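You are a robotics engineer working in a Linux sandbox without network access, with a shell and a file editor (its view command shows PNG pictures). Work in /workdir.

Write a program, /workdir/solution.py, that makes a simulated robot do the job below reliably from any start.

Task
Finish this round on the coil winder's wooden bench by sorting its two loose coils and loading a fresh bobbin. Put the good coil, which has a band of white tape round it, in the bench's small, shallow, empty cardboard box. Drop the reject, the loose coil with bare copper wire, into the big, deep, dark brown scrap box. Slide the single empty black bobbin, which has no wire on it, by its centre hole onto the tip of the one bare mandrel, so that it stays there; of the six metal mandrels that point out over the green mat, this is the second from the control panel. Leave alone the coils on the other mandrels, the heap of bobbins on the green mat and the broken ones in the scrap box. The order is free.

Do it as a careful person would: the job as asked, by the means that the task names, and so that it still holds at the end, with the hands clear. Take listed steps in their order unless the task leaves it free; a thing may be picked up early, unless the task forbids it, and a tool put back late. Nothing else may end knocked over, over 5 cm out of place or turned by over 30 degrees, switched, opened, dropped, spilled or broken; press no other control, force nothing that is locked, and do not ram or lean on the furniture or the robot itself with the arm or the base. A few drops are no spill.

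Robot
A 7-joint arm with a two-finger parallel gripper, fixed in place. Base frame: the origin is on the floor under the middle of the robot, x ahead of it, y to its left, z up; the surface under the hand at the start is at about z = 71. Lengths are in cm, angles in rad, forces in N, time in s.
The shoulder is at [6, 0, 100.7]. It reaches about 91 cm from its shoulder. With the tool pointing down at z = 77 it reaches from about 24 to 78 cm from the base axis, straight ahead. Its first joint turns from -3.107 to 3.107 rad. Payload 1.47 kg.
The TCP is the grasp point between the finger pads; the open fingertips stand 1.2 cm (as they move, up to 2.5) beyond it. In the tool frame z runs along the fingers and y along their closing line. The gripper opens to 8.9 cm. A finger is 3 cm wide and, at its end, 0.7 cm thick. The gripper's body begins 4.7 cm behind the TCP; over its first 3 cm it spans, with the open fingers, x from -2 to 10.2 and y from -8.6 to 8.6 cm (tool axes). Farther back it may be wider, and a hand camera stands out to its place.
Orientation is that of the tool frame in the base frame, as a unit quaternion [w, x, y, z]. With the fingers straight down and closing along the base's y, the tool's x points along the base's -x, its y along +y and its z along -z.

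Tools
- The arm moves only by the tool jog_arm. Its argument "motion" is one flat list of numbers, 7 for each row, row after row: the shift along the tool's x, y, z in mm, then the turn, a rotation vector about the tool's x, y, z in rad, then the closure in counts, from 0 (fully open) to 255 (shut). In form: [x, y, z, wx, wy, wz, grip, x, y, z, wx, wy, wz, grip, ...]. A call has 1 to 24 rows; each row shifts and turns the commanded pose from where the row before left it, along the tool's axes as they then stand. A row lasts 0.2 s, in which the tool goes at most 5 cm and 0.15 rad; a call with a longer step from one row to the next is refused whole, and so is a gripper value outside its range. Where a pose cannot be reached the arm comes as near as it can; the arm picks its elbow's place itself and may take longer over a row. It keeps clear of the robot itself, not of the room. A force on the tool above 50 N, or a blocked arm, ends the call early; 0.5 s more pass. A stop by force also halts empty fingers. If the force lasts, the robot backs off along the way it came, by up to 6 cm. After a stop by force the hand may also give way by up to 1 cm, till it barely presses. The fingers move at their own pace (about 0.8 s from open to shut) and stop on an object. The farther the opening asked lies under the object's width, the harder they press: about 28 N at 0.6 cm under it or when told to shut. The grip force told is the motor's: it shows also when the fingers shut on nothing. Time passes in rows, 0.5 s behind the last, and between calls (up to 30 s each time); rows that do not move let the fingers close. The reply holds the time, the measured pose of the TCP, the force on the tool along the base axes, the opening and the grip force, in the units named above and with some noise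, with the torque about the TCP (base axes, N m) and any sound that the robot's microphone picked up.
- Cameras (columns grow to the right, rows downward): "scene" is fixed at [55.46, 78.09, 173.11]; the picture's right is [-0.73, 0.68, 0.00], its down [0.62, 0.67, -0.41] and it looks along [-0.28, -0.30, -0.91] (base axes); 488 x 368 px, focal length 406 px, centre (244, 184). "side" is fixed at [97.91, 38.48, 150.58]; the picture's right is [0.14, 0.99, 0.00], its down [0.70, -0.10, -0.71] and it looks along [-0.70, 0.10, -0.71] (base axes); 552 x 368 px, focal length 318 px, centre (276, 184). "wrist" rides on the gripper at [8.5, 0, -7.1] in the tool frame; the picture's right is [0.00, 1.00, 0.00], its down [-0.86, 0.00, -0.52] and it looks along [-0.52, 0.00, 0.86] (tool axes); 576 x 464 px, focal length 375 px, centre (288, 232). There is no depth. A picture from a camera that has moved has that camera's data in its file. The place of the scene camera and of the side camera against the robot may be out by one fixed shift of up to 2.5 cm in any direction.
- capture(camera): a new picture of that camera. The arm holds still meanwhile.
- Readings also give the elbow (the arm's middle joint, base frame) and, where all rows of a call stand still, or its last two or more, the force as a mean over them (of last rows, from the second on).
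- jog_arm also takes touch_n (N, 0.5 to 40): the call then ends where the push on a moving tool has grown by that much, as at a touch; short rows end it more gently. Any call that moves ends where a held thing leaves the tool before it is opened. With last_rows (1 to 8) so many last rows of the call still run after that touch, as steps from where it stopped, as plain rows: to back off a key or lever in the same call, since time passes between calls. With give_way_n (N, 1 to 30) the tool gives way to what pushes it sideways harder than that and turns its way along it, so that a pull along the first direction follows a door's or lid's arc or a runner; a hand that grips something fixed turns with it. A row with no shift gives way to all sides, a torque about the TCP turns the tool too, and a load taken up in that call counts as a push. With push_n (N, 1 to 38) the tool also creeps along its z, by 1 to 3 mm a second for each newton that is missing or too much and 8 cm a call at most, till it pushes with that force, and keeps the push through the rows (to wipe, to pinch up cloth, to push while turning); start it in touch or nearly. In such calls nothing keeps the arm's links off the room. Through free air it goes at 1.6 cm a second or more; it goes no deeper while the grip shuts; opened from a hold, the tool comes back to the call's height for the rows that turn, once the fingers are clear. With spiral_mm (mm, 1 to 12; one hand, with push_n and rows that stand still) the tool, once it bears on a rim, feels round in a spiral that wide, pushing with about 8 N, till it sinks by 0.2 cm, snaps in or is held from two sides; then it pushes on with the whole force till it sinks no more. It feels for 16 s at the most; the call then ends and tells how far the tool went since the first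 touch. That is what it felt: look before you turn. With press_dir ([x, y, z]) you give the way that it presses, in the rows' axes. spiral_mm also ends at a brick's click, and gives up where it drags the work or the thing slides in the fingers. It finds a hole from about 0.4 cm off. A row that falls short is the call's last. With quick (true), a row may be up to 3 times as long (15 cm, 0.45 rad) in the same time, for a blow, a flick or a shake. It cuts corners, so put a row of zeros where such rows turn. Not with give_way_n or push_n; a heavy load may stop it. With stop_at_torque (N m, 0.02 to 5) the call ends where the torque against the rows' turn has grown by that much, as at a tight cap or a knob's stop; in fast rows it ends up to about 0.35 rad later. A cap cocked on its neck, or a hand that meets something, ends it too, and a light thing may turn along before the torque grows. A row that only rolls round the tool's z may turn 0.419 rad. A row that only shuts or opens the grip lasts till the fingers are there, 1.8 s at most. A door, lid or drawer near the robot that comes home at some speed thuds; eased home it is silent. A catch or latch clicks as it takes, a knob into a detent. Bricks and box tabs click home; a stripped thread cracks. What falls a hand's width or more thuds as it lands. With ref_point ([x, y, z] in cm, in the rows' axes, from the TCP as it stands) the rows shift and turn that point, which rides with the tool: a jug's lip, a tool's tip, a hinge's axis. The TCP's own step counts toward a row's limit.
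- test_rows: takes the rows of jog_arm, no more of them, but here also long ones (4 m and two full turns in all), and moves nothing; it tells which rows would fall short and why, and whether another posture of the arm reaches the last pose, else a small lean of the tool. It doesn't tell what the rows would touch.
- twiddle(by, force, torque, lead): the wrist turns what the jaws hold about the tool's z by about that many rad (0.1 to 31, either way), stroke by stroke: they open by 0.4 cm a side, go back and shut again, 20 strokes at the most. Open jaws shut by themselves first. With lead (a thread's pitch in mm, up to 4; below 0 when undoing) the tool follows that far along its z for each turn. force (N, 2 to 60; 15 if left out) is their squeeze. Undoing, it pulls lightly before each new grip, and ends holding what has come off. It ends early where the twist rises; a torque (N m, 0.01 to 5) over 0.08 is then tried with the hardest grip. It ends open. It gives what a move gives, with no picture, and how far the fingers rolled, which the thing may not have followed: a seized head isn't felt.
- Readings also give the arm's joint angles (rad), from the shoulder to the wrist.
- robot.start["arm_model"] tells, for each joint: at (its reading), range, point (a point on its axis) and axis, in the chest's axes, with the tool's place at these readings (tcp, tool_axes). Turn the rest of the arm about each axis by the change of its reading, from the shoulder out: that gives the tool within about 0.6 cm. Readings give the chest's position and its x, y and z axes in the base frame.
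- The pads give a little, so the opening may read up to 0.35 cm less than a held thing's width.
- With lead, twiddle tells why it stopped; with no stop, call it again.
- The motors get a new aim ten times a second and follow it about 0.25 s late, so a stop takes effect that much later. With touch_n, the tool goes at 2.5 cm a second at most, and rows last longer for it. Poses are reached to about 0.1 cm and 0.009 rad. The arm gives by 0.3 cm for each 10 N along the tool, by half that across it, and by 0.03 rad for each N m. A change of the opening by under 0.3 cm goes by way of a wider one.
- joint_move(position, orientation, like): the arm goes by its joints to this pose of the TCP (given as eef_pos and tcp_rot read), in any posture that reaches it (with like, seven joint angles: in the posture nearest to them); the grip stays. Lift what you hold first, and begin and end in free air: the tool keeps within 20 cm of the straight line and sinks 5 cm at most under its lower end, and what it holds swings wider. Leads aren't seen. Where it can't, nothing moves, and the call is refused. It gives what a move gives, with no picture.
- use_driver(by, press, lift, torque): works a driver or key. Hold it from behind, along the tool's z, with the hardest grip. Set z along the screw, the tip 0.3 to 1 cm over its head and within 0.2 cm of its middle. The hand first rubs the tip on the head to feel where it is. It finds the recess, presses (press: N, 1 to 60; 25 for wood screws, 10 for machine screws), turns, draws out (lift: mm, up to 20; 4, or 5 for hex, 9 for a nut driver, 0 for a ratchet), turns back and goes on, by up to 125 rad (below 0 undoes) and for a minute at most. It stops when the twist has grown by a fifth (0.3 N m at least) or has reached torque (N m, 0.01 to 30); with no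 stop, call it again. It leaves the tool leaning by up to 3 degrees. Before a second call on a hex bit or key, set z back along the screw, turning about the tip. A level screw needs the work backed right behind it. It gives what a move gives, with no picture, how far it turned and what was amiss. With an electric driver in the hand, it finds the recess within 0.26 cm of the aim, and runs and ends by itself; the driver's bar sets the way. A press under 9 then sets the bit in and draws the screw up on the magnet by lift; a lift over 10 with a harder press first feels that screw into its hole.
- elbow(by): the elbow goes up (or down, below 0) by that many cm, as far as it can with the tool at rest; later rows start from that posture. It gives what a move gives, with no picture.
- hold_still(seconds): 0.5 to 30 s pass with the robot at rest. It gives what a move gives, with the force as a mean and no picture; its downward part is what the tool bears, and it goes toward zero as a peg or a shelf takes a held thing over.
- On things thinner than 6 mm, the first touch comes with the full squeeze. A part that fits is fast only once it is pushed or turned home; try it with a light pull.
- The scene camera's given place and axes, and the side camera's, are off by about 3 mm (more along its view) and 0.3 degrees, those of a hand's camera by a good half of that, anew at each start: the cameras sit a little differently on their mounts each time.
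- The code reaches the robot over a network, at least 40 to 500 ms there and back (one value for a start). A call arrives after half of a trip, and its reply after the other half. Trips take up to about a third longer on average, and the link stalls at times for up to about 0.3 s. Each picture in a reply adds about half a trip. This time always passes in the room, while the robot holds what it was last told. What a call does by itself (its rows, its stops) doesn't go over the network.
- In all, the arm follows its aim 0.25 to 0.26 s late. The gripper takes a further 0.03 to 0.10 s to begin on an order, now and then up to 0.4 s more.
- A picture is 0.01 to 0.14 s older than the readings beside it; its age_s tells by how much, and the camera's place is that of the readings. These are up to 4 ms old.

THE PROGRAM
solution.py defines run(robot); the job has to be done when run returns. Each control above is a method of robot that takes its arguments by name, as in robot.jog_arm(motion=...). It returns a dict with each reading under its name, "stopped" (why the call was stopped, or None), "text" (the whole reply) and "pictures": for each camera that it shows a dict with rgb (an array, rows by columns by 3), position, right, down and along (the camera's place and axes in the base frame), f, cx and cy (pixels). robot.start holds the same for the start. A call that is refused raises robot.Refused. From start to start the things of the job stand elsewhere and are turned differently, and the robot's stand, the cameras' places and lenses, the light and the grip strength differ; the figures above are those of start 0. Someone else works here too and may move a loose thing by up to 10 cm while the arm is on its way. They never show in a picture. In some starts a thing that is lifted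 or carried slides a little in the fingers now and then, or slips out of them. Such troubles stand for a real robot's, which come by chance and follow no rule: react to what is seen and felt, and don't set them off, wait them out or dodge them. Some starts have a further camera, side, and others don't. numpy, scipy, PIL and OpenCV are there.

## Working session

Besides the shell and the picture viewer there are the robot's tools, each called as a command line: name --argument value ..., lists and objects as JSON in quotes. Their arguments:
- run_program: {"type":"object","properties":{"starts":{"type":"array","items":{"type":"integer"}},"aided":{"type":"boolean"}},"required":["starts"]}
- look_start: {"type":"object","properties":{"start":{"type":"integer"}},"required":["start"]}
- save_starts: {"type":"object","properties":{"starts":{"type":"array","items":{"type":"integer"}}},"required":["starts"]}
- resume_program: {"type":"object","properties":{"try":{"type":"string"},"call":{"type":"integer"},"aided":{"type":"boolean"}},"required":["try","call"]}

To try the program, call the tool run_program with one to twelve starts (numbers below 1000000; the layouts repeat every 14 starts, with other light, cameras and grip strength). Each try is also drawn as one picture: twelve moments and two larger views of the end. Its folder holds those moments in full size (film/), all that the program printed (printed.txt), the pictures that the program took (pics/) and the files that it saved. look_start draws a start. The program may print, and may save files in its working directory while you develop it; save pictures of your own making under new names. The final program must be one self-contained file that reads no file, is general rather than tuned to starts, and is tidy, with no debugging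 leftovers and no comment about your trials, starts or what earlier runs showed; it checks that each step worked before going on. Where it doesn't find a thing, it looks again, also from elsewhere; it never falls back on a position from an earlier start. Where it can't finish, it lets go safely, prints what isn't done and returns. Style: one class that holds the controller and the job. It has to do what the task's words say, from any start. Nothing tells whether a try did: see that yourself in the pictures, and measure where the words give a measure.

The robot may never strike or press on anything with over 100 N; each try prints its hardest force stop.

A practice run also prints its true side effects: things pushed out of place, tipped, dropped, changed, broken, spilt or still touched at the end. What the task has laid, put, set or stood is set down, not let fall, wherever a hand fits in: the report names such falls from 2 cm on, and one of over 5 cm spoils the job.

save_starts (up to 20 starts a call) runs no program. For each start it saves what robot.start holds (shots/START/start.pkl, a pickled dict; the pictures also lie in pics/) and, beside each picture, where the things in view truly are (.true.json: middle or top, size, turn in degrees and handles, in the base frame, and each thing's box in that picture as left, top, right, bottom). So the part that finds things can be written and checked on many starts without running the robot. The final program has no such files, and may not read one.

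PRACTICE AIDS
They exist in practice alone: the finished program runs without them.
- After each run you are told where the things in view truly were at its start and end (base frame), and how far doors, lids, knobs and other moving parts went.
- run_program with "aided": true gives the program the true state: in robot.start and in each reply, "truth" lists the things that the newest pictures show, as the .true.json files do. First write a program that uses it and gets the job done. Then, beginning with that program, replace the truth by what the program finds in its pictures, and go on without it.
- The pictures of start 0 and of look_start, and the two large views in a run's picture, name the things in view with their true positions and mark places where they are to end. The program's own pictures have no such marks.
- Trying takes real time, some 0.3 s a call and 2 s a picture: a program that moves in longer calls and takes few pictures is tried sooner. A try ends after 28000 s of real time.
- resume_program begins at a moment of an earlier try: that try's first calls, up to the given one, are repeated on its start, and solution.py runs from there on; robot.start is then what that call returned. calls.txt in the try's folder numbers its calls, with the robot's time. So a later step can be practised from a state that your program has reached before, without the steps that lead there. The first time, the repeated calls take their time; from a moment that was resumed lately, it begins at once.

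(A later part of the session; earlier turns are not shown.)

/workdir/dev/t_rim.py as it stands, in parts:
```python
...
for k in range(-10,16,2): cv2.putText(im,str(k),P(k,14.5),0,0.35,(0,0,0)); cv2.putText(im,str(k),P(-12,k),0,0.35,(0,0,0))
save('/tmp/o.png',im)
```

run_program --starts '[602,616,630,603,604,605,606,607]'

```text
start 602: the program ran to its end; ended at 283 s after 142 calls; force stops 0; side effects: none; picture: runs/034_start602/film.png
truly, at the start (base frame, cm): taped coil middle [37.8, 61.4, 71.9], turned -130.0 degrees; empty packing box middle [62.8, 42.0, 74.5], turned 169.0 degrees; loosely wound reject coil middle [20.6, 49.4, 71.9], turned 113.0 degrees; brown scrap box middle [10.2, 72.2, 78.0], turned -97.0 degrees; empty bobbin middle [32.7, 40.2, 71.9], turned 53.0 degrees; second side A mandrel top [37.6, 79.8, 94.1], turned 0.0 degrees
truly, at the end (base frame, cm): taped coil middle [62.2, 39.6, 72.3], turned 169.0 degrees; empty packing box middle [62.8, 42.0, 74.5], turned 169.0 degrees; loosely wound reject coil middle [7.4, 72.4, 72.3], turned 27.0 degrees; brown scrap box middle [10.2, 72.2, 78.0], turned -97.0 degrees; empty bobbin middle [37.6, 79.9, 93.7], turned -91.0 degrees; second side A mandrel top [37.6, 79.8, 94.1], turned 0.0 degrees; tape strip middle [34.4, 70.8, 80.0], turned 4.0 degrees; tape strip middle [38.8, 70.7, 80.0], turned 3.0 degrees; tape strip middle [37.4, 70.9, 80.0], turned 4.0 degrees; tape strip middle [40.2, 70.8, 80.0], turned 3.0 degrees; tape strip middle [28.7, 70.7, 80.0], turned 4.0 degrees; tape strip middle [41.8, 70.6, 80.0], turned 3.0 degrees; tape strip middle [44.6, 70.8, 80.0], turned 3.0 degrees; tape strip middle [46.1, 70.7, 80.0], turned 3.0 degrees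; tape strip middle [49.1, 70.9, 80.0], turned 4.0 degrees; tape strip middle [50.6, 70.9, 80.0], turned 4.0 degrees
truly, parts that move: turret clamp lever turns from 0 (shut) to 55 (open) degrees: -0 at the start, -0 to -0 on the way, -0 at the end; emergency stop knob slides from 0 (shut) to 7 (open) mm: 0 at the start, 0 to 0 on the way, 0 at the end; yellow reset button slides from 0 (shut) to 4 (open) mm: -0 at the start, -0 to -0 on the way, -0 at the end; red stop button slides from 0 (shut) to 4 (open) mm: -0 at the start, -0 to -0 on the way, -0 at the end; green start button slides from 0 (shut) to 4 (open) mm: -0 at the start, -0 to -0 on the way, -0 at the end; tape strip length turns from 0 (shut) to 110 (open) degrees: -0.1 at the start, -0.1 to -0.1 on the way, -0.1 at the end; tape strip length turns from 0 (shut) to 110 (open) degrees: -0.1 at the start, -0.1 to -0.1 on the way, -0.1 at the end; tape strip length turns from 0 (shut) to 110 (open) degrees: -0.1 at the start, -0.1 to -0.1 on the way, -0.1 at the end
good coil: done
reject coil: done
empty bobbin: done

start 616: the program ran to its end; ended at 270 s after 147 calls; force stops 0; side effects: none; picture: runs/034_start616/film.png
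truly, at the start (base frame, cm): taped coil middle [37.8, 61.4, 71.9], turned -130.0 degrees; empty packing box middle [62.8, 42.0, 74.5], turned 169.0 degrees; loosely wound reject coil middle [20.6, 49.4, 71.9], turned 113.0 degrees; brown scrap box middle [10.2, 72.2, 78.0], turned -97.0 degrees; empty bobbin middle [32.7, 40.2, 71.9], turned 53.0 degrees; second side A mandrel top [37.6, 79.8, 94.1], turned 0.0 degrees; emergency stop knob middle [-0.5, 81.0, 94.6], slid to 0.0 (shut 0.0, open 0.7)
truly, at the end (base frame, cm): taped coil middle [62.0, 40.4, 72.3], turned 180.0 degrees; empty packing box middle [62.8, 42.0, 74.5], turned 169.0 degrees; loosely wound reject coil middle [6.9, 71.8, 72.3], turned 42.0 degrees; brown scrap box middle [10.2, 72.2, 78.0], turned -97.0 degrees; empty bobbin middle [37.6, 79.9, 93.7], turned -93.0 degrees; second side A mandrel top [37.6, 79.8, 94.1], turned 0.0 degrees; tape strip middle [38.8, 70.7, 80.0], turned 3.0 degrees; tape strip middle [41.8, 70.6, 80.0], turned 3.0 degrees; wound coil middle [27.6, 79.8, 93.7], turned 0.0 degrees; tape strip middle [52.0, 70.7, 80.0], turned 4.0 degrees; wound coil middle [47.6, 79.8, 93.7], turned 0.0 degrees
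truly, parts that move: emergency stop knob slides from 0 (shut) to 7 (open) mm: 0 at the start, 0 to 0 on the way, 0 at the end; yellow reset button slides from 0 (shut) to 4 (open) mm: -0 at the start, -0 to -0 on the way, -0 at the end; red stop button slides from 0 (shut) to 4 (open) mm: -0 at the start, -0 to -0 on the way, -0 at the end; turret clamp lever turns from 0 (shut) to 55 (open) degrees: -0 at the start, -0 to -0 on the way, -0 at the end; green start button slides from 0 (shut) to 4 (open) mm: -0 at the start, -0 to -0 on the way, -0 at the end; tape strip length turns from 0 (shut) to 110 (open) degrees: 0.1 at the start, 0.1 to 0.1 on the way, 0.1 at the end; tape strip length turns from 0 (shut) to 110 (open) degrees: 0 at the start, 0 to 0 on the way, 0 at the end; tape strip length turns from 0 (shut) to 110 (open) degrees: -0.1 at the start, -0.1 to -0.1 on the way, -0.1 at the end
good coil: done
reject coil: done
empty bobbin: done

start 630: the program ran to its end; ended at 292 s after 134 calls; force stops 0; side effects: none; picture: runs/034_start630/film.png
truly, at the start (base frame, cm): taped coil middle [37.8, 61.4, 71.9], turned -130.0 degrees; empty packing box middle [62.8, 42.0, 74.5], turned 169.0 degrees; loosely wound reject coil middle [20.6, 49.4, 71.9], turned 113.0 degrees; brown scrap box middle [10.2, 72.2, 78.0], turned -97.0 degrees; empty bobbin middle [32.7, 40.2, 71.9], turned 53.0 degrees; second side A mandrel top [37.6, 79.8, 94.1], turned 0.0 degrees
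truly, at the end (base frame, cm): taped coil middle [62.0, 40.0, 72.3], turned 169.0 degrees; empty packing box middle [62.8, 42.0, 74.5], turned 169.0 degrees; loosely wound reject coil middle [7.6, 72.6, 72.3], turned 37.0 degrees; brown scrap box middle [10.2, 72.2, 78.0], turned -97.0 degrees; empty bobbin middle [37.6, 79.9, 93.7], turned -92.0 degrees; second side A mandrel top [37.6, 79.8, 94.1], turned 0.0 degrees; wound coil middle [27.6, 79.8, 93.7], turned 0.0 degrees; wound coil middle [47.6, 79.8, 93.7], turned 0.0 degrees
truly, parts that move: tape strip length turns from 0 (shut) to 110 (open) degrees: -0.1 at the start, -0.1 to -0.1 on the way, -0.1 at the end; tape strip length turns from 0 (shut) to 110 (open) degrees: -0.1 at the start, -0.1 to -0.1 on the way, -0.1 at the end; tape strip length turns from 0 (shut) to 110 (open) degrees: -0.1 at the start, -0.1 to -0.1 on the way, -0.1 at the end; emergency stop knob slides from 0 (shut) to 7 (open) mm: 0 at the start, 0 to 0 on the way, 0 at the end; turret clamp lever turns from 0 (shut) to 55 (open) degrees: -0 at the start, -0 to -0 on the way, -0 at the end; yellow reset button slides from 0 (shut) to 4 (open) mm: -0 at the start, -0 to -0 on the way, -0 at the end; red stop button slides from 0 (shut) to 4 (open) mm: -0 at the start, -0 to -0 on the way, -0 at the end; green start button slides from 0 (shut) to 4 (open) mm: -0 at the start, -0 to -0 on the way, -0 at the end
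good coil: done
reject coil: done
empty bobbin: done

start 603: the program ran to its end; ended at 258 s after 142 calls; force stops 0; side effects: none; picture: runs/034_start603/film.png
truly, at the start (base frame, cm): taped coil middle [41.1, 49.0, 71.9], turned -30.0 degrees; empty packing box middle [60.3, 36.4, 74.5], turned -128.0 degrees; loosely wound reject coil middle [30.2, 43.3, 71.9], turned 140.0 degrees; brown scrap box middle [3.8, 57.6, 78.0], turned 70.0 degrees; empty bobbin middle [34.8, 27.7, 71.9], turned -7.0 degrees; second side A mandrel top [37.6, 74.8, 94.1], turned 0.0 degrees; wound coil middle [27.6, 74.8, 93.7], turned 0.0 degrees; turret clamp lever middle [18.0, 77.2, 91.4], turned to -0.0 degrees (shut 0.0, open 55.0); tape strip middle [28.7, 65.7, 80.0], turned 4.0 degrees; tape strip middle [30.1, 65.9, 80.0], turned 4.0 degrees; tape strip length middle [28.6, 66.9, 80.0], turned to -0.1 degrees (shut 0.0, open 110.0); tape strip middle [31.5, 66.0, 80.0], turned 4.0 degrees; tape strip length middle [30.0, 67.1, 80.0], turned to -0.1 degrees (shut 0.0, open 110.0); tape strip length middle [28.5, 68.1, 80.0], turned to 0.1 degrees (shut 0.0, open 110.0); tape strip middle [33.0, 65.9, 80.0], turned 4.0 degrees; tape strip length middle [31.5, 67.2, 80.0], turned to -0.1 degrees (shut 0.0, open 110.0)
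truly, at the end (base frame, cm): taped coil middle [60.2, 36.3, 72.3], turned -106.0 degrees; empty packing box middle [60.3, 36.4, 74.5], turned -128.0 degrees; loosely wound reject coil middle [4.8, 53.7, 72.3], turned 161.0 degrees; brown scrap box middle [3.8, 57.6, 78.0], turned 70.0 degrees; empty bobbin middle [37.6, 74.9, 93.7], turned 0.0 degrees; second side A mandrel top [37.6, 74.8, 94.1], turned 0.0 degrees; tape strip middle [38.8, 65.7, 80.0], turned 3.0 degrees; tape strip middle [41.8, 65.6, 80.0], turned 3.0 degrees; wound coil middle [27.6, 74.8, 93.7], turned 0.0 degrees; tape strip middle [52.0, 65.7, 80.0], turned 4.0 degrees; wound coil middle [47.6, 74.8, 93.7], turned 0.0 degrees
truly, parts that move: turret clamp lever turns from 0 (shut) to 55 (open) degrees: -0 at the start, -0 to -0 on the way, -0 at the end; tape strip length turns from 0 (shut) to 110 (open) degrees: -0.1 at the start, -0.1 to -0.1 on the way, -0.1 at the end; tape strip length turns from 0 (shut) to 110 (open) degrees: -0.1 at the start, -0.1 to -0.1 on the way, -0.1 at the end; tape strip length turns from 0 (shut) to 110 (open) degrees: 0.1 at the start, 0.1 to 0.1 on the way, 0.1 at the end; tape strip length turns from 0 (shut) to 110 (open) degrees: -0.1 at the start, -0.1 to -0.1 on the way, -0.1 at the end; emergency stop knob slides from 0 (shut) to 7 (open) mm: 0 at the start, 0 to 0 on the way, 0 at the end; red stop button slides from 0 (shut) to 4 (open) mm: -0 at the start, -0 to -0 on the way, -0 at the end; yellow reset button slides from 0 (shut) to 4 (open) mm: -0 at the start, -0 to -0 on the way, -0 at the end
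good coil: done
reject coil: done
empty bobbin: done

start 604: the program ran to its end; ended at 257 s after 139 calls; force stops 0; side effects: none; picture: runs/034_start604/film.png
truly, at the start (base frame, cm): taped coil middle [51.0, -42.1, 71.9], turned 136.0 degrees; empty packing box middle [39.6, -70.9, 74.5], turned 130.0 degrees; loosely wound reject coil middle [44.4, -21.3, 71.9], turned 133.0 degrees; brown scrap box middle [60.2, -8.1, 78.0], turned -177.0 degrees; empty bobbin middle [41.9, -32.0, 71.9], turned 168.0 degrees; second side A mandrel top [69.8, -37.6, 94.1], turned -90.0 degrees; wound coil middle [69.8, -27.6, 93.7], turned -90.0 degrees; tape strip middle [60.7, -28.7, 80.0], turned -86.0 degrees; tape strip middle [60.9, -30.1, 80.0], turned -86.0 degrees; turret clamp lever middle [72.2, -18.0, 91.4], turned to -0.0 degrees (shut 0.0, open 55.0); tape strip length middle [61.9, -28.6, 80.0], turned to -0.1 degrees (shut 0.0, open 110.0); tape strip middle [61.0, -31.5, 80.0], turned -86.0 degrees; tape strip length middle [62.1, -30.0, 80.0], turned to -0.1 degrees (shut 0.0, open 110.0); tape strip middle [60.9, -33.0, 80.0], turned -86.0 degrees; tape strip length middle [63.1, -28.5, 80.0], turned to 0.1 degrees (shut 0.0, open 110.0); tape strip length middle [62.2, -31.5, 80.0], turned to -0.1 degrees (shut 0.0, open 110.0)
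truly, at the end (base frame, cm): taped coil middle [41.5, -73.9, 72.3], turned 120.0 degrees; empty packing box middle [39.6, -70.9, 74.5], turned 130.0 degrees; loosely wound reject coil middle [61.7, -4.4, 72.3], turned 165.0 degrees; brown scrap box middle [60.2, -8.1, 78.0], turned -177.0 degrees; empty bobbin middle [69.9, -37.6, 93.7], turned -90.0 degrees; second side A mandrel top [69.8, -37.6, 94.1], turned -90.0 degrees; wound coil middle [69.8, -27.6, 93.7], turned -90.0 degrees; wound coil middle [69.8, -47.6, 93.7], turned -90.0 degrees
truly, parts that move: turret clamp lever turns from 0 (shut) to 55 (open) degrees: -0 at the start, -0 to -0 on the way, -0 at the end; tape strip length turns from 0 (shut) to 110 (open) degrees: -0.1 at the start, -0.1 to -0.1 on the way, -0.1 at the end; tape strip length turns from 0 (shut) to 110 (open) degrees: -0.1 at the start, -0.1 to -0.1 on the way, -0.1 at the end; tape strip length turns from 0 (shut) to 110 (open) degrees: 0.1 at the start, 0.1 to 0.1 on the way, 0.1 at the end; tape strip length turns from 0 (shut) to 110 (open) degrees: -0.1 at the start, -0.1 to -0.1 on the way, -0.1 at the end; emergency stop knob slides from 0 (shut) to 7 (open) mm: 0 at the start, 0 to 0 on the way, 0 at the end; yellow reset button slides from 0 (shut) to 4 (open) mm: -0 at the start, -0 to -0 on the way, -0 at the end; red stop button slides from 0 (shut) to 4 (open) mm: -0 at the start, -0 to -0 on the way, -0 at the end
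good coil: done
reject coil: done
empty bobbin: done

start 605: the program ran to its end; ended at 236 s after 134 calls; force stops 0; side effects: none; picture: runs/034_start605/film.png
truly, at the start (base frame, cm): taped coil middle [40.9, 58.8, 71.9], turned 2.0 degrees; empty packing box middle [63.3, 37.9, 74.5], turned -1.0 degrees; loosely wound reject coil middle [28.1, 55.8, 71.9], turned -111.0 degrees; brown scrap box middle [1.8, 74.0, 78.0], turned -32.0 degrees; empty bobbin middle [35.4, 36.8, 71.9], turned -101.0 degrees; second side A mandrel top [37.6, 79.8, 94.1], turned 0.0 degrees; wound coil middle [27.6, 79.8, 93.7], turned 0.0 degrees; tape strip middle [28.7, 70.7, 80.0], turned 4.0 degrees; tape strip middle [30.1, 70.9, 80.0], turned 4.0 degrees; tape strip middle [31.5, 71.0, 80.0], turned 4.0 degrees; tape strip middle [33.0, 70.9, 80.0], turned 4.0 degrees; tape strip middle [34.4, 70.8, 80.0], turned 4.0 degrees; tape strip middle [35.9, 70.9, 80.0], turned 4.0 degrees; tape strip middle [37.4, 70.9, 80.0], turned 4.0 degrees; tape strip middle [38.8, 70.7, 80.0], turned 3.0 degrees; tape strip length middle [30.0, 72.1, 80.0], turned to -0.1 degrees (shut 0.0, open 110.0)
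truly, at the end (base frame, cm): taped coil middle [64.8, 38.7, 72.3], turned -68.0 degrees; empty packing box middle [63.4, 37.9, 74.5], turned -1.0 degrees; loosely wound reject coil middle [-3.2, 71.4, 72.3], turned 36.0 degrees; brown scrap box middle [1.8, 74.0, 78.0], turned -32.0 degrees; empty bobbin middle [37.6, 79.9, 93.7], turned 0.0 degrees; second side A mandrel top [37.6, 79.8, 94.1], turned 0.0 degrees; tape strip middle [38.8, 70.7, 80.0], turned 3.0 degrees; tape strip middle [41.8, 70.6, 80.0], turned 3.0 degrees; tape strip middle [46.1, 70.7, 80.0], turned 3.0 degrees; tape strip length middle [38.6, 73.1, 80.0], turned to 0.1 degrees (shut 0.0, open 110.0); tape strip middle [47.7, 70.9, 80.0], turned 4.0 degrees; tape strip length middle [46.1, 71.9, 80.0], turned to -0.1 degrees (shut 0.0, open 110.0); tape strip middle [49.1, 70.9, 80.0], turned 4.0 degrees; tape strip length middle [47.6, 72.1, 80.0], turned to -0.1 degrees (shut 0.0, open 110.0); tape strip length middle [44.5, 73.2, 80.0], turned to 0.1 degrees (shut 0.0, open 110.0); tape strip middle [50.6, 70.9, 80.0], turned 4.0 degrees
truly, parts that move: tape strip length turns from 0 (shut) to 110 (open) degrees: -0.1 at the start, -0.1 to 0.1 on the way, 0.1 at the end; turret clamp lever turns from 0 (shut) to 55 (open) degrees: -0 at the start, -0 to -0 on the way, -0 at the end; tape strip length turns from 0 (shut) to 110 (open) degrees: -0.1 at the start, -0.1 to -0.1 on the way, -0.1 at the end; tape strip length turns from 0 (shut) to 110 (open) degrees: -0.1 at the start, -0.1 to -0.1 on the way, -0.1 at the end; tape strip length turns from 0 (shut) to 110 (open) degrees: -0.1 at the start, -0.1 to -0.1 on the way, -0.1 at the end; emergency stop knob slides from 0 (shut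) to 7 (open) mm: 0 at the start, 0 to 0 on the way, 0 at the end; yellow reset button slides from 0 (shut) to 4 (open) mm: -0 at the start, -0 to -0 on the way, -0 at the end; red stop button slides from 0 (shut) to 4 (open) mm: -0 at the start, -0 to -0 on the way, -0 at the end
good coil: done
reject coil: done
empty bobbin: done

start 606: the program ran to its end; ended at 293 s after 171 calls; force stops 0; side effects: none; picture: runs/034_start606/film.png
truly, at the start (base frame, cm): taped coil middle [37.2, 49.7, 71.9], turned -76.0 degrees; empty packing box middle [64.1, 40.0, 74.5], turned -105.0 degrees; loosely wound reject coil middle [20.8, 44.9, 71.9], turned -80.0 degrees; brown scrap box middle [5.7, 65.1, 78.0], turned 18.0 degrees; empty bobbin middle [31.9, 36.2, 71.9], turned 51.0 degrees; second side A mandrel top [32.6, 79.8, 94.1], turned 0.0 degrees; wound coil middle [22.6, 79.8, 93.7], turned 0.0 degrees
truly, at the end (base frame, cm): taped coil middle [65.9, 41.2, 72.3], turned 143.0 degrees; empty packing box middle [64.1, 40.1, 74.5], turned -105.0 degrees; loosely wound reject coil middle [3.4, 62.1, 72.3], turned -71.0 degrees; brown scrap box middle [5.7, 65.1, 78.0], turned 18.0 degrees; empty bobbin middle [32.6, 79.9, 93.7], turned -94.0 degrees; second side A mandrel top [32.6, 79.8, 94.1], turned 0.0 degrees; tape strip middle [29.4, 70.8, 80.0], turned 4.0 degrees; tape strip middle [33.8, 70.7, 80.0], turned 3.0 degrees; tape strip middle [35.2, 70.8, 80.0], turned 3.0 degrees; tape strip middle [36.8, 70.6, 80.0], turned 3.0 degrees; tape strip middle [23.7, 70.7, 80.0], turned 4.0 degrees; tape strip middle [39.6, 70.8, 80.0], turned 3.0 degrees; tape strip middle [41.1, 70.7, 80.0], turned 3.0 degrees;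 tape strip middle [45.6, 70.9, 80.0], turned 4.0 degrees; wound coil middle [22.6, 79.8, 93.7], turned 0.0 degrees; tape strip middle [47.0, 70.7, 80.0], turned 4.0 degrees
truly, parts that move: turret clamp lever turns from 0 (shut) to 55 (open) degrees: -0 at the start, -0 to -0 on the way, -0 at the end; emergency stop knob slides from 0 (shut) to 7 (open) mm: 0 at the start, 0 to 0 on the way, 0 at the end; yellow reset button slides from 0 (shut) to 4 (open) mm: -0 at the start, -0 to -0 on the way, -0 at the end; red stop button slides from 0 (shut) to 4 (open) mm: -0 at the start, -0 to -0 on the way, -0 at the end; green start button slides from 0 (shut) to 4 (open) mm: -0 at the start, -0 to -0 on the way, -0 at the end; tape strip length turns from 0 (shut) to 110 (open) degrees: -0.1 at the start, -0.1 to -0.1 on the way, -0.1 at the end; tape strip length turns from 0 (shut) to 110 (open) degrees: -0.1 at the start, -0.1 to -0.1 on the way, -0.1 at the end; tape strip length turns from 0 (shut) to 110 (open) degrees: -0.1 at the start, -0.1 to -0.1 on the way, -0.1 at the end
good coil: done
reject coil: done
empty bobbin: done

start 607: the program ran to its end; ended at 273 s after 138 calls; force stops 0; side effects: none; picture: runs/034_start607/film.png
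truly, at the start (base frame, cm): taped coil middle [41.8, 65.0, 71.9], turned -174.0 degrees; empty packing box middle [65.9, 45.7, 74.5], turned -140.0 degrees; loosely wound reject coil middle [18.7, 52.9, 71.9], turned -51.0 degrees; brown scrap box middle [4.8, 68.7, 78.0], turned 87.0 degrees; empty bobbin middle [36.5, 48.6, 71.9], turned 72.0 degrees; second side A mandrel top [37.6, 79.8, 94.1], turned 0.0 degrees
truly, at the end (base frame, cm): taped coil middle [67.9, 47.9, 72.3], turned 65.0 degrees; empty packing box middle [65.9, 45.7, 74.5], turned -140.0 degrees; loosely wound reject coil middle [4.8, 65.0, 72.3], turned 87.0 degrees; brown scrap box middle [4.8, 68.7, 78.0], turned 87.0 degrees; empty bobbin middle [37.6, 79.9, 93.7], turned -180.0 degrees; second side A mandrel top [37.6, 79.8, 94.1], turned 0.0 degrees; tape strip middle [38.8, 70.7, 80.0], turned 3.0 degrees; tape strip middle [40.2, 70.8, 80.0], turned 3.0 degrees; tape strip middle [41.8, 70.6, 80.0], turned 3.0 degrees; tape strip middle [46.1, 70.7, 80.0], turned 3.0 degrees; wound coil middle [27.6, 79.8, 93.7], turned 0.0 degrees; tape strip middle [52.0, 70.7, 80.0], turned 4.0 degrees; tape strip middle [53.5, 70.7, 80.0], turned 4.0 degrees; wound coil middle [47.6, 79.8, 93.7], turned 0.0 degrees
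truly, parts that move: emergency stop knob slides from 0 (shut) to 7 (open) mm: 0 at the start, 0 to 0 on the way, 0 at the end; yellow reset button slides from 0 (shut) to 4 (open) mm: -0 at the start, -0 to -0 on the way, -0 at the end; turret clamp lever turns from 0 (shut) to 55 (open) degrees: -0 at the start, -0 to -0 on the way, -0 at the end; red stop button slides from 0 (shut) to 4 (open) mm: -0 at the start, -0 to -0 on the way, -0 at the end; green start button slides from 0 (shut) to 4 (open) mm: -0 at the start, -0 to -0 on the way, -0 at the end; tape strip length turns from 0 (shut) to 110 (open) degrees: -0.1 at the start, -0.1 to -0.1 on the way, -0.1 at the end; tape strip length turns from 0 (shut) to 110 (open) degrees: 0.1 at the start, 0.1 to 0.1 on the way, 0.1 at the end; tape strip length turns from 0 (shut) to 110 (open) degrees: -0.1 at the start, -0.1 to -0.1 on the way, -0.1 at the end
good coil: done
reject coil: done
empty bobbin: done
```

```bash
cd /workdir && for s in 034_start606 032_start508; do awk '{printf "%s", ($4=="capture"?"C":($4=="joint_move"?"m":"j"))} END{print ""}' runs/$s/calls.txt; done; cat runs/034_start606/printed.txt; ls runs/034_start606/pics | grep png | tr '\n' ' '
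```

```text
jCmmCmmCmmCmmCmmmmCmCmmCjmmCjjjjjmmCjjjjjjjmmCmmmCjmmCjjjjjmmCjjjjjjmCjmmCjjjjjmmmmjjCjCjCCjjCjjjjjjjjjjCjjjjjCjjjjjjjCjCjjjjjjCjjjjjjjjjjjCjjjjjCjjjjjjjjjjjjjjjjjjCjjjmmC
jCmmCmmCmmCmmCmmmCmCmmCjmmCjjjjjmmCjjjjjjjmmCmmmCjmmCjjjjjmmCjjjjjjmCjmmCjjjjjmmmmjjCjCjCCjjjjCjjjjjjjjjjjCjjjjjCjjjjjjjjjjjjjjjjjjCjjjmmC
good coil: done
reject coil: done
empty bobbin: done
000_scene.png 000_side.png 000_wrist.png 002_scene.png 006_wrist.png 009_wrist.png 013_wrist.png 017_wrist.png 023_wrist.png 026_wrist.png 030_wrist.png 035_wrist.png 046_wrist.png 058_wrist.png 063_wrist.png 068_wrist.png 078_wrist.png 088_wrist.png 092_wrist.png 106_wrist.png 109_wrist.png 111_wrist.png 112_wrist.png 115_wrist.png 128_wrist.png 135_wrist.png 144_wrist.png 147_wrist.png 154_wrist.png 168_wrist.png 174_wrist.png 195_wrist.png 202_wrist.png 
```

run_program --starts '[608,609,610,611,612,613,614,615]'

```text
start 608: the program ran to its end; ended at 250 s after 138 calls; force stops 0; side effects: none; picture: runs/035_start608/film.png
truly, at the start (base frame, cm): taped coil middle [40.6, 48.2, 71.9], turned -158.0 degrees; empty packing box middle [51.4, 34.0, 74.5], turned -24.0 degrees; loosely wound reject coil middle [33.4, 45.2, 71.9], turned -120.0 degrees; brown scrap box middle [9.8, 62.3, 78.0], turned -17.0 degrees; empty bobbin middle [36.2, 28.0, 71.9], turned -56.0 degrees; second side A mandrel top [37.6, 74.8, 94.1], turned 0.0 degrees; emergency stop knob middle [-0.5, 76.0, 94.6], slid to 0.0 (shut 0.0, open 0.7); yellow reset button middle [3.7, 78.0, 93.5], slid to -0.0 (shut 0.0, open 0.4); red stop button middle [7.9, 79.1, 93.3], slid to -0.0 (shut 0.0, open 0.4); turret clamp lever middle [18.0, 77.2, 91.4], turned to -0.0 degrees (shut 0.0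, open 55.0); wound coil middle [27.6, 74.8, 93.7], turned 0.0 degrees; broken bobbin middle [11.3, 56.1, 72.3], turned -21.0 degrees; green start button middle [12.5, 80.4, 93.1], slid to -0.0 (shut 0.0, open 0.4)
truly, at the end (base frame, cm): taped coil middle [51.4, 34.1, 72.3], turned 179.0 degrees; empty packing box middle [51.4, 34.0, 74.5], turned -24.0 degrees; loosely wound reject coil middle [6.2, 61.6, 72.3], turned -5.0 degrees; brown scrap box middle [9.8, 62.3, 78.0], turned -17.0 degrees; empty bobbin middle [37.6, 74.9, 93.7], turned 0.0 degrees; second side A mandrel top [37.6, 74.8, 94.1], turned 0.0 degrees; wound coil middle [27.6, 74.8, 93.7], turned 0.0 degrees; tape strip middle [52.0, 65.7, 80.0], turned 4.0 degrees; wound coil middle [47.6, 74.8, 93.7], turned 0.0 degrees; broken bobbin middle [11.3, 56.1, 72.3], turned -21.0 degrees
truly, parts that move: emergency stop knob slides from 0 (shut) to 7 (open) mm: 0 at the start, 0 to 0 on the way, 0 at the end; yellow reset button slides from 0 (shut) to 4 (open) mm: -0 at the start, -0 to -0 on the way, -0 at the end; red stop button slides from 0 (shut) to 4 (open) mm: -0 at the start, -0 to -0 on the way, -0 at the end; turret clamp lever turns from 0 (shut) to 55 (open) degrees: -0 at the start, -0 to -0 on the way, -0 at the end; green start button slides from 0 (shut) to 4 (open) mm: -0 at the start, -0 to -0 on the way, -0 at the end; tape strip length turns from 0 (shut) to 110 (open) degrees: -0.1 at the start, -0.1 to -0.1 on the way, -0.1 at the end; tape strip length turns from 0 (shut) to 110 (open) degrees: -0.1 at the start, -0.1 to -0.1 on the way, -0.1 at the end; tape strip length turns from 0 (shut) to 110 (open) degrees: -0.1 at the start, -0.1 to -0.1 on the way, -0.1 at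 the end
good coil: done
reject coil: done
empty bobbin: done

start 609: the program ran to its end; ended at 253 s after 146 calls; force stops 0; side effects: none; picture: runs/035_start609/film.png
truly, at the start (base frame, cm): taped coil middle [42.6, 57.8, 71.9], turned 20.0 degrees; empty packing box middle [53.6, 40.0, 74.5], turned 108.0 degrees; loosely wound reject coil middle [22.1, 56.1, 71.9], turned -170.0 degrees; brown scrap box middle [7.2, 66.7, 78.0], turned -1.0 degrees; empty bobbin middle [36.3, 52.1, 71.9], turned 168.0 degrees; second side A mandrel top [37.6, 74.8, 94.1], turned 0.0 degrees; emergency stop knob middle [-0.5, 76.0, 94.6], slid to 0.0 (shut 0.0, open 0.7); yellow reset button middle [3.7, 78.0, 93.5], slid to -0.0 (shut 0.0, open 0.4); red stop button middle [7.9, 79.1, 93.3], slid to -0.0 (shut 0.0, open 0.4); turret clamp lever middle [18.0, 77.2, 91.4], turned to -0.0 degrees (shut 0.0, open 55.0); broken bobbin middle [10.3, 61.1, 72.3], turned -5.0 degrees; wound coil middle [27.6, 74.8, 93.7], turned 0.0 degrees; green start button middle [12.5, 80.4, 93.1], slid to -0.0 (shut 0.0, open 0.4); tape strip middle [28.7, 65.7, 80.0], turned 4.0 degrees; tape strip length middle [28.6, 66.9, 80.0], turned to -0.1 degrees (shut 0.0, open 110.0); tape strip length middle [28.5, 68.1, 80.0], turned to 0.1 degrees (shut 0.0, open 110.0)
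truly, at the end (base frame, cm): taped coil middle [53.5, 40.0, 72.3], turned 85.0 degrees; empty packing box middle [53.6, 40.0, 74.5], turned 109.0 degrees; loosely wound reject coil middle [3.4, 64.9, 72.3], turned 158.0 degrees; brown scrap box middle [7.2, 66.7, 78.0], turned -1.0 degrees; empty bobbin middle [37.6, 74.9, 93.7], turned -91.0 degrees; second side A mandrel top [37.6, 74.8, 94.1], turned 0.0 degrees; tape strip middle [38.8, 65.7, 80.0], turned 3.0 degrees; tape strip middle [41.8, 65.6, 80.0], turned 3.0 degrees; wound coil middle [27.6, 74.8, 93.7], turned 0.0 degrees; tape strip middle [52.0, 65.7, 80.0], turned 4.0 degrees; wound coil middle [47.6, 74.8, 93.7], turned 0.0 degrees
truly, parts that move: emergency stop knob slides from 0 (shut) to 7 (open) mm: 0 at the start, 0 to 0 on the way, 0 at the end; yellow reset button slides from 0 (shut) to 4 (open) mm: -0 at the start, -0 to -0 on the way, -0 at the end; red stop button slides from 0 (shut) to 4 (open) mm: -0 at the start, -0 to -0 on the way, -0 at the end; turret clamp lever turns from 0 (shut) to 55 (open) degrees: -0 at the start, -0 to -0 on the way, -0 at the end; green start button slides from 0 (shut) to 4 (open) mm: -0 at the start, -0 to -0 on the way, -0 at the end; tape strip length turns from 0 (shut) to 110 (open) degrees: -0.1 at the start, -0.1 to -0.1 on the way, -0.1 at the end; tape strip length turns from 0 (shut) to 110 (open) degrees: 0.1 at the start, 0.1 to 0.1 on the way, 0.1 at the end; tape strip length turns from 0 (shut) to 110 (open) degrees: -0.1 at the start, -0.1 to -0.1 on the way, -0.1 at the end
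good coil: done
reject coil: done
empty bobbin: done

start 610: the program ran to its end; ended at 250 s after 139 calls; force stops 0; side effects: none; picture: runs/035_start610/film.png
truly, at the start (base frame, cm): taped coil middle [42.2, -37.4, 71.9], turned 56.0 degrees; empty packing box middle [28.8, -73.1, 74.5], turned 14.0 degrees; loosely wound reject coil middle [30.2, -14.8, 71.9], turned -170.0 degrees; brown scrap box middle [50.9, -6.2, 78.0], turned -76.0 degrees; empty bobbin middle [26.9, -31.2, 71.9], turned 131.0 degrees; second side A mandrel top [69.8, -32.6, 94.1], turned -90.0 degrees
truly, at the end (base frame, cm): taped coil middle [29.7, -75.5, 72.3], turned 35.0 degrees; empty packing box middle [28.8, -73.1, 74.5], turned 14.0 degrees; loosely wound reject coil middle [47.7, -2.7, 72.3], turned -67.0 degrees; brown scrap box middle [50.9, -6.2, 78.0], turned -76.0 degrees; empty bobbin middle [69.9, -32.6, 93.7], turned 3.0 degrees; second side A mandrel top [69.8, -32.6, 94.1], turned -90.0 degrees; tape strip middle [60.8, -29.4, 80.0], turned -86.0 degrees; tape strip middle [60.7, -33.8, 80.0], turned -87.0 degrees; tape strip middle [60.9, -30.9, 80.0], turned -86.0 degrees; tape strip middle [60.9, -32.4, 80.0], turned -86.0 degrees; tape strip middle [60.9, -28.0, 80.0], turned -86.0 degrees; tape strip middle [60.8, -35.3, 80.0], turned -87.0 degrees; tape strip middle [60.9, -25.1, 80.0], turned -86.0 degrees; tape strip middle [60.6, -36.8, 80.0], turned -87.0 degrees; tape strip middle [60.7, -23.7, 80.0], turned -86.0 degrees; broken bobbin middle [46.3, -10.6, 72.3], turned -80.0 degrees
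truly, parts that move: tape strip length turns from 0 (shut) to 110 (open) degrees: -0.1 at the start, -0.1 to -0.1 on the way, -0.1 at the end; tape strip length turns from 0 (shut) to 110 (open) degrees: -0.1 at the start, -0.1 to -0.1 on the way, -0.1 at the end; tape strip length turns from 0 (shut) to 110 (open) degrees: -0.1 at the start, -0.1 to -0.1 on the way, -0.1 at the end; emergency stop knob slides from 0 (shut) to 7 (open) mm: 0 at the start, 0 to 0 on the way, 0 at the end; turret clamp lever turns from 0 (shut) to 55 (open) degrees: -0 at the start, -0 to -0 on the way, -0 at the end; yellow reset button slides from 0 (shut) to 4 (open) mm: -0 at the start, -0 to -0 on the way, -0 at the end; red stop button slides from 0 (shut) to 4 (open) mm: -0 at the start, -0 to -0 on the way, -0 at the end; green start button slides from 0 (shut) to 4 (open) mm: -0 at the start, -0 to -0 on the way, -0 at the end
good coil: done
reject coil: done
empty bobbin: done

start 611: the program ran to its end; ended at 241 s after 142 calls; force stops 0; side effects: none; picture: runs/035_start611/film.png
truly, at the start (base frame, cm): taped coil middle [45.9, -41.8, 71.9], turned 136.0 degrees; empty packing box middle [29.1, -57.0, 74.5], turned 56.0 degrees; loosely wound reject coil middle [36.4, -21.1, 71.9], turned -132.0 degrees; brown scrap box middle [61.0, -7.0, 78.0], turned -95.0 degrees; empty bobbin middle [31.8, -35.0, 71.9], turned -136.0 degrees; second side A mandrel top [69.8, -37.6, 94.1], turned -90.0 degrees; emergency stop knob middle [71.0, 0.4, 94.6], slid to 0.0 (shut 0.0, open 0.7); yellow reset button middle [73.0, -3.7, 93.5], slid to -0.0 (shut 0.0, open 0.4); red stop button middle [74.1, -8.0, 93.3], slid to -0.0 (shut 0.0, open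 0.4); broken bobbin middle [55.2, -9.7, 72.3], turned -99.0 degrees; green start button middle [75.4, -12.5, 93.1], slid to -0.0 (shut 0.0, open 0.4)
truly, at the end (base frame, cm): taped coil middle [29.1, -57.1, 72.3], turned 79.0 degrees; empty packing box middle [29.1, -57.0, 74.5], turned 56.0 degrees; loosely wound reject coil middle [58.8, -3.8, 72.3], turned 174.0 degrees; brown scrap box middle [61.0, -7.0, 78.0], turned -95.0 degrees; empty bobbin middle [69.9, -37.6, 93.7], turned -90.0 degrees; second side A mandrel top [69.8, -37.6, 94.1], turned -90.0 degrees; tape strip middle [60.7, -38.8, 80.0], turned -87.0 degrees; tape strip middle [60.6, -41.8, 80.0], turned -87.0 degrees; wound coil middle [69.8, -27.6, 93.7], turned -90.0 degrees; tape strip middle [60.6, -52.0, 80.0], turned -86.0 degrees; tape strip middle [60.7, -53.5, 80.0], turned -86.0 degrees; wound coil middle [69.8, -47.6, 93.7], turned -90.0 degrees
truly, parts that move: emergency stop knob slides from 0 (shut) to 7 (open) mm: 0 at the start, 0 to 0 on the way, 0 at the end; yellow reset button slides from 0 (shut) to 4 (open) mm: -0 at the start, -0 to -0 on the way, -0 at the end; red stop button slides from 0 (shut) to 4 (open) mm: -0 at the start, -0 to -0 on the way, -0 at the end; green start button slides from 0 (shut) to 4 (open) mm: -0 at the start, -0 to -0 on the way, -0 at the end; turret clamp lever turns from 0 (shut) to 55 (open) degrees: -0 at the start, -0 to -0 on the way, -0 at the end; tape strip length turns from 0 (shut) to 110 (open) degrees: -0.1 at the start, -0.1 to -0.1 on the way, -0.1 at the end; tape strip length turns from 0 (shut) to 110 (open) degrees: -0.1 at the start, -0.1 to -0.1 on the way, -0.1 at the end; tape strip length turns from 0 (shut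) to 110 (open) degrees: -0.1 at the start, -0.1 to -0.1 on the way, -0.1 at the end
good coil: done
reject coil: done
empty bobbin: done

start 612: the program ran to its end; ended at 258 s after 143 calls; force stops 0; side effects: none; picture: runs/035_start612/film.png
truly, at the start (base frame, cm): taped coil middle [52.7, 43.6, 71.9], turned 130.0 degrees; empty packing box middle [41.8, 18.0, 74.5], turned 123.0 degrees; loosely wound reject coil middle [35.6, 39.7, 71.9], turned 54.0 degrees; brown scrap box middle [34.8, 68.9, 78.0], turned 39.0 degrees; empty bobbin middle [30.7, 31.3, 71.9], turned -91.0 degrees; second side A mandrel top [58.2, 54.6, 94.1], turned -45.0 degrees
truly, at the end (base frame, cm): taped coil middle [41.1, 17.8, 72.3], turned 100.0 degrees; empty packing box middle [41.8, 18.0, 74.5], turned 123.0 degrees; loosely wound reject coil middle [34.1, 65.4, 72.3], turned -33.0 degrees; brown scrap box middle [34.8, 68.9, 78.0], turned 39.0 degrees; empty bobbin middle [58.3, 54.7, 93.7], turned 48.0 degrees; second side A mandrel top [58.2, 54.6, 94.1], turned -45.0 degrees; wound coil middle [51.2, 61.7, 93.7], turned -45.0 degrees; wound coil middle [65.3, 47.5, 93.7], turned -45.0 degrees
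truly, parts that move: emergency stop knob slides from 0 (shut) to 7 (open) mm: 0 at the start, 0 to 0 on the way, 0 at the end; yellow reset button slides from 0 (shut) to 4 (open) mm: -0 at the start, -0 to -0 on the way, -0 at the end; turret clamp lever turns from 0 (shut) to 55 (open) degrees: -0 at the start, -0 to -0 on the way, -0 at the end; red stop button slides from 0 (shut) to 4 (open) mm: -0 at the start, -0 to -0 on the way, -0 at the end; green start button slides from 0 (shut) to 4 (open) mm: -0 at the start, -0 to -0 on the way, -0 at the end; tape strip length turns from 0 (shut) to 110 (open) degrees: -0.1 at the start, -0.1 to -0.1 on the way, -0.1 at the end; tape strip length turns from 0 (shut) to 110 (open) degrees: 0.1 at the start, 0.1 to 0.1 on the way, 0.1 at the end; tape strip length turns from 0 (shut) to 110 (open) degrees: -0.1 at the start, -0.1 to -0.1 on the way, -0.1 at the end
good coil: done
reject coil: done
empty bobbin: done

start 613: the program ran to its end; ended at 261 s after 153 calls; force stops 0; side effects: none; picture: runs/035_start613/film.png
truly, at the start (base frame, cm): taped coil middle [48.4, -42.1, 71.9], turned 82.0 degrees; empty packing box middle [29.0, -58.6, 74.5], turned -114.0 degrees; loosely wound reject coil middle [43.9, -24.0, 71.9], turned -87.0 degrees; brown scrap box middle [60.0, -9.8, 78.0], turned -2.0 degrees; empty bobbin middle [27.6, -36.2, 71.9], turned 106.0 degrees; second side A mandrel top [69.8, -37.6, 94.1], turned -90.0 degrees; emergency stop knob middle [71.0, 0.4, 94.6], slid to 0.0 (shut 0.0, open 0.7); yellow reset button middle [73.0, -3.7, 93.5], slid to -0.0 (shut 0.0, open 0.4); red stop button middle [74.1, -8.0, 93.3], slid to -0.0 (shut 0.0, open 0.4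); turret clamp lever middle [72.2, -18.0, 91.4], turned to -0.0 degrees (shut 0.0, open 55.0); green start button middle [75.4, -12.5, 93.1], slid to -0.0 (shut 0.0, open 0.4); wound coil middle [69.8, -27.6, 93.7], turned -90.0 degrees; broken bobbin middle [60.9, -7.2, 72.3], turned 34.0 degrees; tape strip middle [60.7, -28.7, 80.0], turned -86.0 degrees; tape strip length middle [61.9, -28.6, 80.0], turned to -0.1 degrees (shut 0.0, open 110.0); tape strip middle [60.9, -30.1, 80.0], turned -86.0 degrees
truly, at the end (base frame, cm): taped coil middle [29.2, -58.9, 72.3], turned -1.0 degrees; empty packing box middle [29.0, -58.6, 74.5], turned -114.0 degrees; loosely wound reject coil middle [56.4, -12.2, 72.3], turned -76.0 degrees; brown scrap box middle [60.0, -9.8, 78.0], turned -2.0 degrees; empty bobbin middle [69.9, -37.6, 93.7], turned 90.0 degrees; second side A mandrel top [69.8, -37.6, 94.1], turned -90.0 degrees; tape strip middle [60.8, -34.4, 80.0], turned -86.0 degrees; tape strip middle [60.7, -38.8, 80.0], turned -87.0 degrees; tape strip middle [60.8, -40.3, 80.0], turned -87.0 degrees; tape strip middle [60.6, -41.8, 80.0], turned -87.0 degrees; tape strip middle [60.7, -28.7, 80.0], turned -86.0 degrees; tape strip length middle [62.2, -35.8, 80.0], turned to -0.1 degrees (shut 0.0, open 110.0); tape strip length middle [62.1, -37.3, 80.0], turned to -0.1 degrees (shut 0.0, open 110.0); tape strip middle [60.8, -44.7, 80.0], turned -87.0 degrees; tape strip middle [60.7, -46.2, 80.0], turned -87.0 degrees; tape strip length middle [62.2, -43.2, 80.0], turned to -0.1 degrees (shut 0.0, open 110.0)
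truly, parts that move: emergency stop knob slides from 0 (shut) to 7 (open) mm: 0 at the start, 0 to 0 on the way, 0 at the end; yellow reset button slides from 0 (shut) to 4 (open) mm: -0 at the start, -0 to -0 on the way, -0 at the end; red stop button slides from 0 (shut) to 4 (open) mm: -0 at the start, -0 to -0 on the way, -0 at the end; turret clamp lever turns from 0 (shut) to 55 (open) degrees: -0 at the start, -0 to -0 on the way, -0 at the end; green start button slides from 0 (shut) to 4 (open) mm: -0 at the start, -0 to -0 on the way, -0 at the end; tape strip length turns from 0 (shut) to 110 (open) degrees: -0.1 at the start, -0.1 to 0 on the way, -0.1 at the end; tape strip length turns from 0 (shut) to 110 (open) degrees: -0.1 at the start, -0.1 to -0.1 on the way, -0.1 at the end; tape strip length turns from 0 (shut) to 110 (open) degrees: 0.1 at the start, 0.1 to 0.1 on the way, 0.1 at the end
good coil: done
reject coil: done
empty bobbin: done

start 614: the program ran to its end; ended at 295 s after 136 calls; force stops 0; side effects: none; picture: runs/035_start614/film.png
truly, at the start (base frame, cm): taped coil middle [42.7, 45.2, 71.9], turned -46.0 degrees; empty packing box middle [68.1, 33.7, 74.5], turned 180.0 degrees; loosely wound reject coil middle [16.6, 39.9, 71.9], turned -47.0 degrees; brown scrap box middle [7.1, 58.2, 78.0], turned 67.0 degrees; empty bobbin middle [37.2, 33.9, 71.9], turned -124.0 degrees; second side A mandrel top [37.6, 74.8, 94.1], turned 0.0 degrees
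truly, at the end (base frame, cm): taped coil middle [69.6, 35.0, 72.3], turned -68.0 degrees; empty packing box middle [68.1, 33.7, 74.5], turned 180.0 degrees; loosely wound reject coil middle [8.4, 55.3, 72.3], turned 68.0 degrees; brown scrap box middle [7.1, 58.2, 78.0], turned 67.0 degrees; empty bobbin middle [37.6, 74.9, 93.7], turned 90.0 degrees; second side A mandrel top [37.6, 74.8, 94.1], turned 0.0 degrees; wound coil middle [27.6, 74.8, 93.7], turned 0.0 degrees; tape strip middle [52.0, 65.7, 80.0], turned 4.0 degrees; wound coil middle [47.6, 74.8, 93.7], turned 0.0 degrees; broken bobbin middle [13.4, 59.0, 72.3], turned 63.0 degrees
truly, parts that move: emergency stop knob slides from 0 (shut) to 7 (open) mm: 0 at the start, 0 to 0 on the way, 0 at the end; turret clamp lever turns from 0 (shut) to 55 (open) degrees: -0 at the start, -0 to -0 on the way, -0 at the end; yellow reset button slides from 0 (shut) to 4 (open) mm: -0 at the start, -0 to -0 on the way, -0 at the end; red stop button slides from 0 (shut) to 4 (open) mm: -0 at the start, -0 to -0 on the way, -0 at the end; green start button slides from 0 (shut) to 4 (open) mm: -0 at the start, -0 to -0 on the way, -0 at the end; tape strip length turns from 0 (shut) to 110 (open) degrees: -0.1 at the start, -0.1 to -0.1 on the way, -0.1 at the end; tape strip length turns from 0 (shut) to 110 (open) degrees: -0.1 at the start, -0.1 to -0.1 on the way, -0.1 at the end; tape strip length turns from 0 (shut) to 110 (open) degrees: -0.1 at the start, -0.1 to -0.1 on the way, -0.1 at the end
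good coil: done
reject coil: done
empty bobbin: done

start 615: the program ran to its end; ended at 253 s after 153 calls; force stops 0; side effects: none; picture: runs/035_start615/film.png
truly, at the start (base frame, cm): taped coil middle [34.8, 41.3, 71.9], turned 136.0 degrees; empty packing box middle [50.6, 34.0, 74.5], turned 7.0 degrees; loosely wound reject coil middle [12.6, 35.6, 71.9], turned 23.0 degrees; brown scrap box middle [6.4, 55.6, 78.0], turned -105.0 degrees; empty bobbin middle [26.2, 32.3, 71.9], turned 40.0 degrees; second side A mandrel top [32.6, 74.8, 94.1], turned 0.0 degrees
truly, at the end (base frame, cm): taped coil middle [50.8, 33.9, 72.3], turned 120.0 degrees; empty packing box middle [50.6, 34.0, 74.5], turned 7.0 degrees; loosely wound reject coil middle [5.1, 59.3, 72.3], turned 158.0 degrees; brown scrap box middle [6.4, 55.6, 78.0], turned -105.0 degrees; empty bobbin middle [32.6, 74.9, 93.7], turned 0.0 degrees; second side A mandrel top [32.6, 74.8, 94.1], turned 0.0 degrees; tape strip middle [29.4, 65.8, 80.0], turned 4.0 degrees; tape strip middle [33.8, 65.7, 80.0], turned 3.0 degrees; tape strip middle [30.9, 65.9, 80.0], turned 4.0 degrees; tape strip middle [32.4, 65.9, 80.0], turned 4.0 degrees; tape strip middle [28.0, 65.9, 80.0], turned 4.0 degrees; tape strip middle [35.2, 65.8, 80.0], turned 3.0 degrees; tape strip middle [25.1, 65.9, 80.0], turned 4.0 degrees; tape strip middle [36.8, 65.6, 80.0], turned 3.0 degrees; tape strip middle [23.7, 65.7, 80.0], turned 4.0 degrees; broken bobbin middle [9.0, 48.7, 72.3], turned -29.0 degrees
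truly, parts that move: emergency stop knob slides from 0 (shut) to 7 (open) mm: 0 at the start, 0 to 0 on the way, 0 at the end; turret clamp lever turns from 0 (shut) to 55 (open) degrees: -0 at the start, -0 to -0 on the way, -0 at the end; yellow reset button slides from 0 (shut) to 4 (open) mm: -0 at the start, -0 to -0 on the way, -0 at the end; red stop button slides from 0 (shut) to 4 (open) mm: -0 at the start, -0 to -0 on the way, -0 at the end; green start button slides from 0 (shut) to 4 (open) mm: -0 at the start, -0 to -0 on the way, -0 at the end; tape strip length turns from 0 (shut) to 110 (open) degrees: -0.1 at the start, -0.1 to -0.1 on the way, -0.1 at the end; tape strip length turns from 0 (shut) to 110 (open) degrees: -0.1 at the start, -0.1 to -0.1 on the way, -0.1 at the end; tape strip length turns from 0 (shut) to 110 (open) degrees: -0.1 at the start, -0.1 to -0.1 on the way, -0.1 at the end
good coil: done
reject coil: done
empty bobbin: done
```

```bash
cd /workdir && for s in 034_start616 035_start609 035_start613 035_start615; do awk '{printf "%s", ($4=="capture"?"C":($4=="joint_move"?"m":"j"))} END{print ""}' runs/$s/calls.txt | rev | cut -c1-95 | rev; done
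python3 - <<'E'
import cv2,numpy as np
ims=[]
for n in (112,115,128,135,144,147,154,168,174,195):
    im=cv2.imread('/workdir/runs/034_start606/pics/%03d_wrist.png'%n); h,w=im.shape[:2]
    im=cv2.resize(im[h//2-130:h//2+30,w//2-70:w//2+70],None,fx=1.7,fy=1.7,interpolation=cv2.INTER_CUBIC)
    im=np.uint8(255*(im/255.)**0.65); cv2.putText(im,str(n),(3,14),0,0.5,(0,255,255)); ims.append(im)
cv2.imwrite('/tmp/o.png',np.vstack([np.hstack(ims[:5]),np.hstack(ims[5:])]))
E
md5sum solution.py runs/035_start615/solution.py
```

```text
8bf1e6a7843b984d8b128f2b827b4b93  solution.py
8bf1e6a7843b984d8b128f2b827b4b93  runs/035_start615/solution.py
bash: rev: command not found
bash: rev: command not found
bash: rev: command not found
bash: rev: command not found
bash: rev: command not found
bash: rev: command not found
bash: rev: command not found
bash: rev: command not found
```

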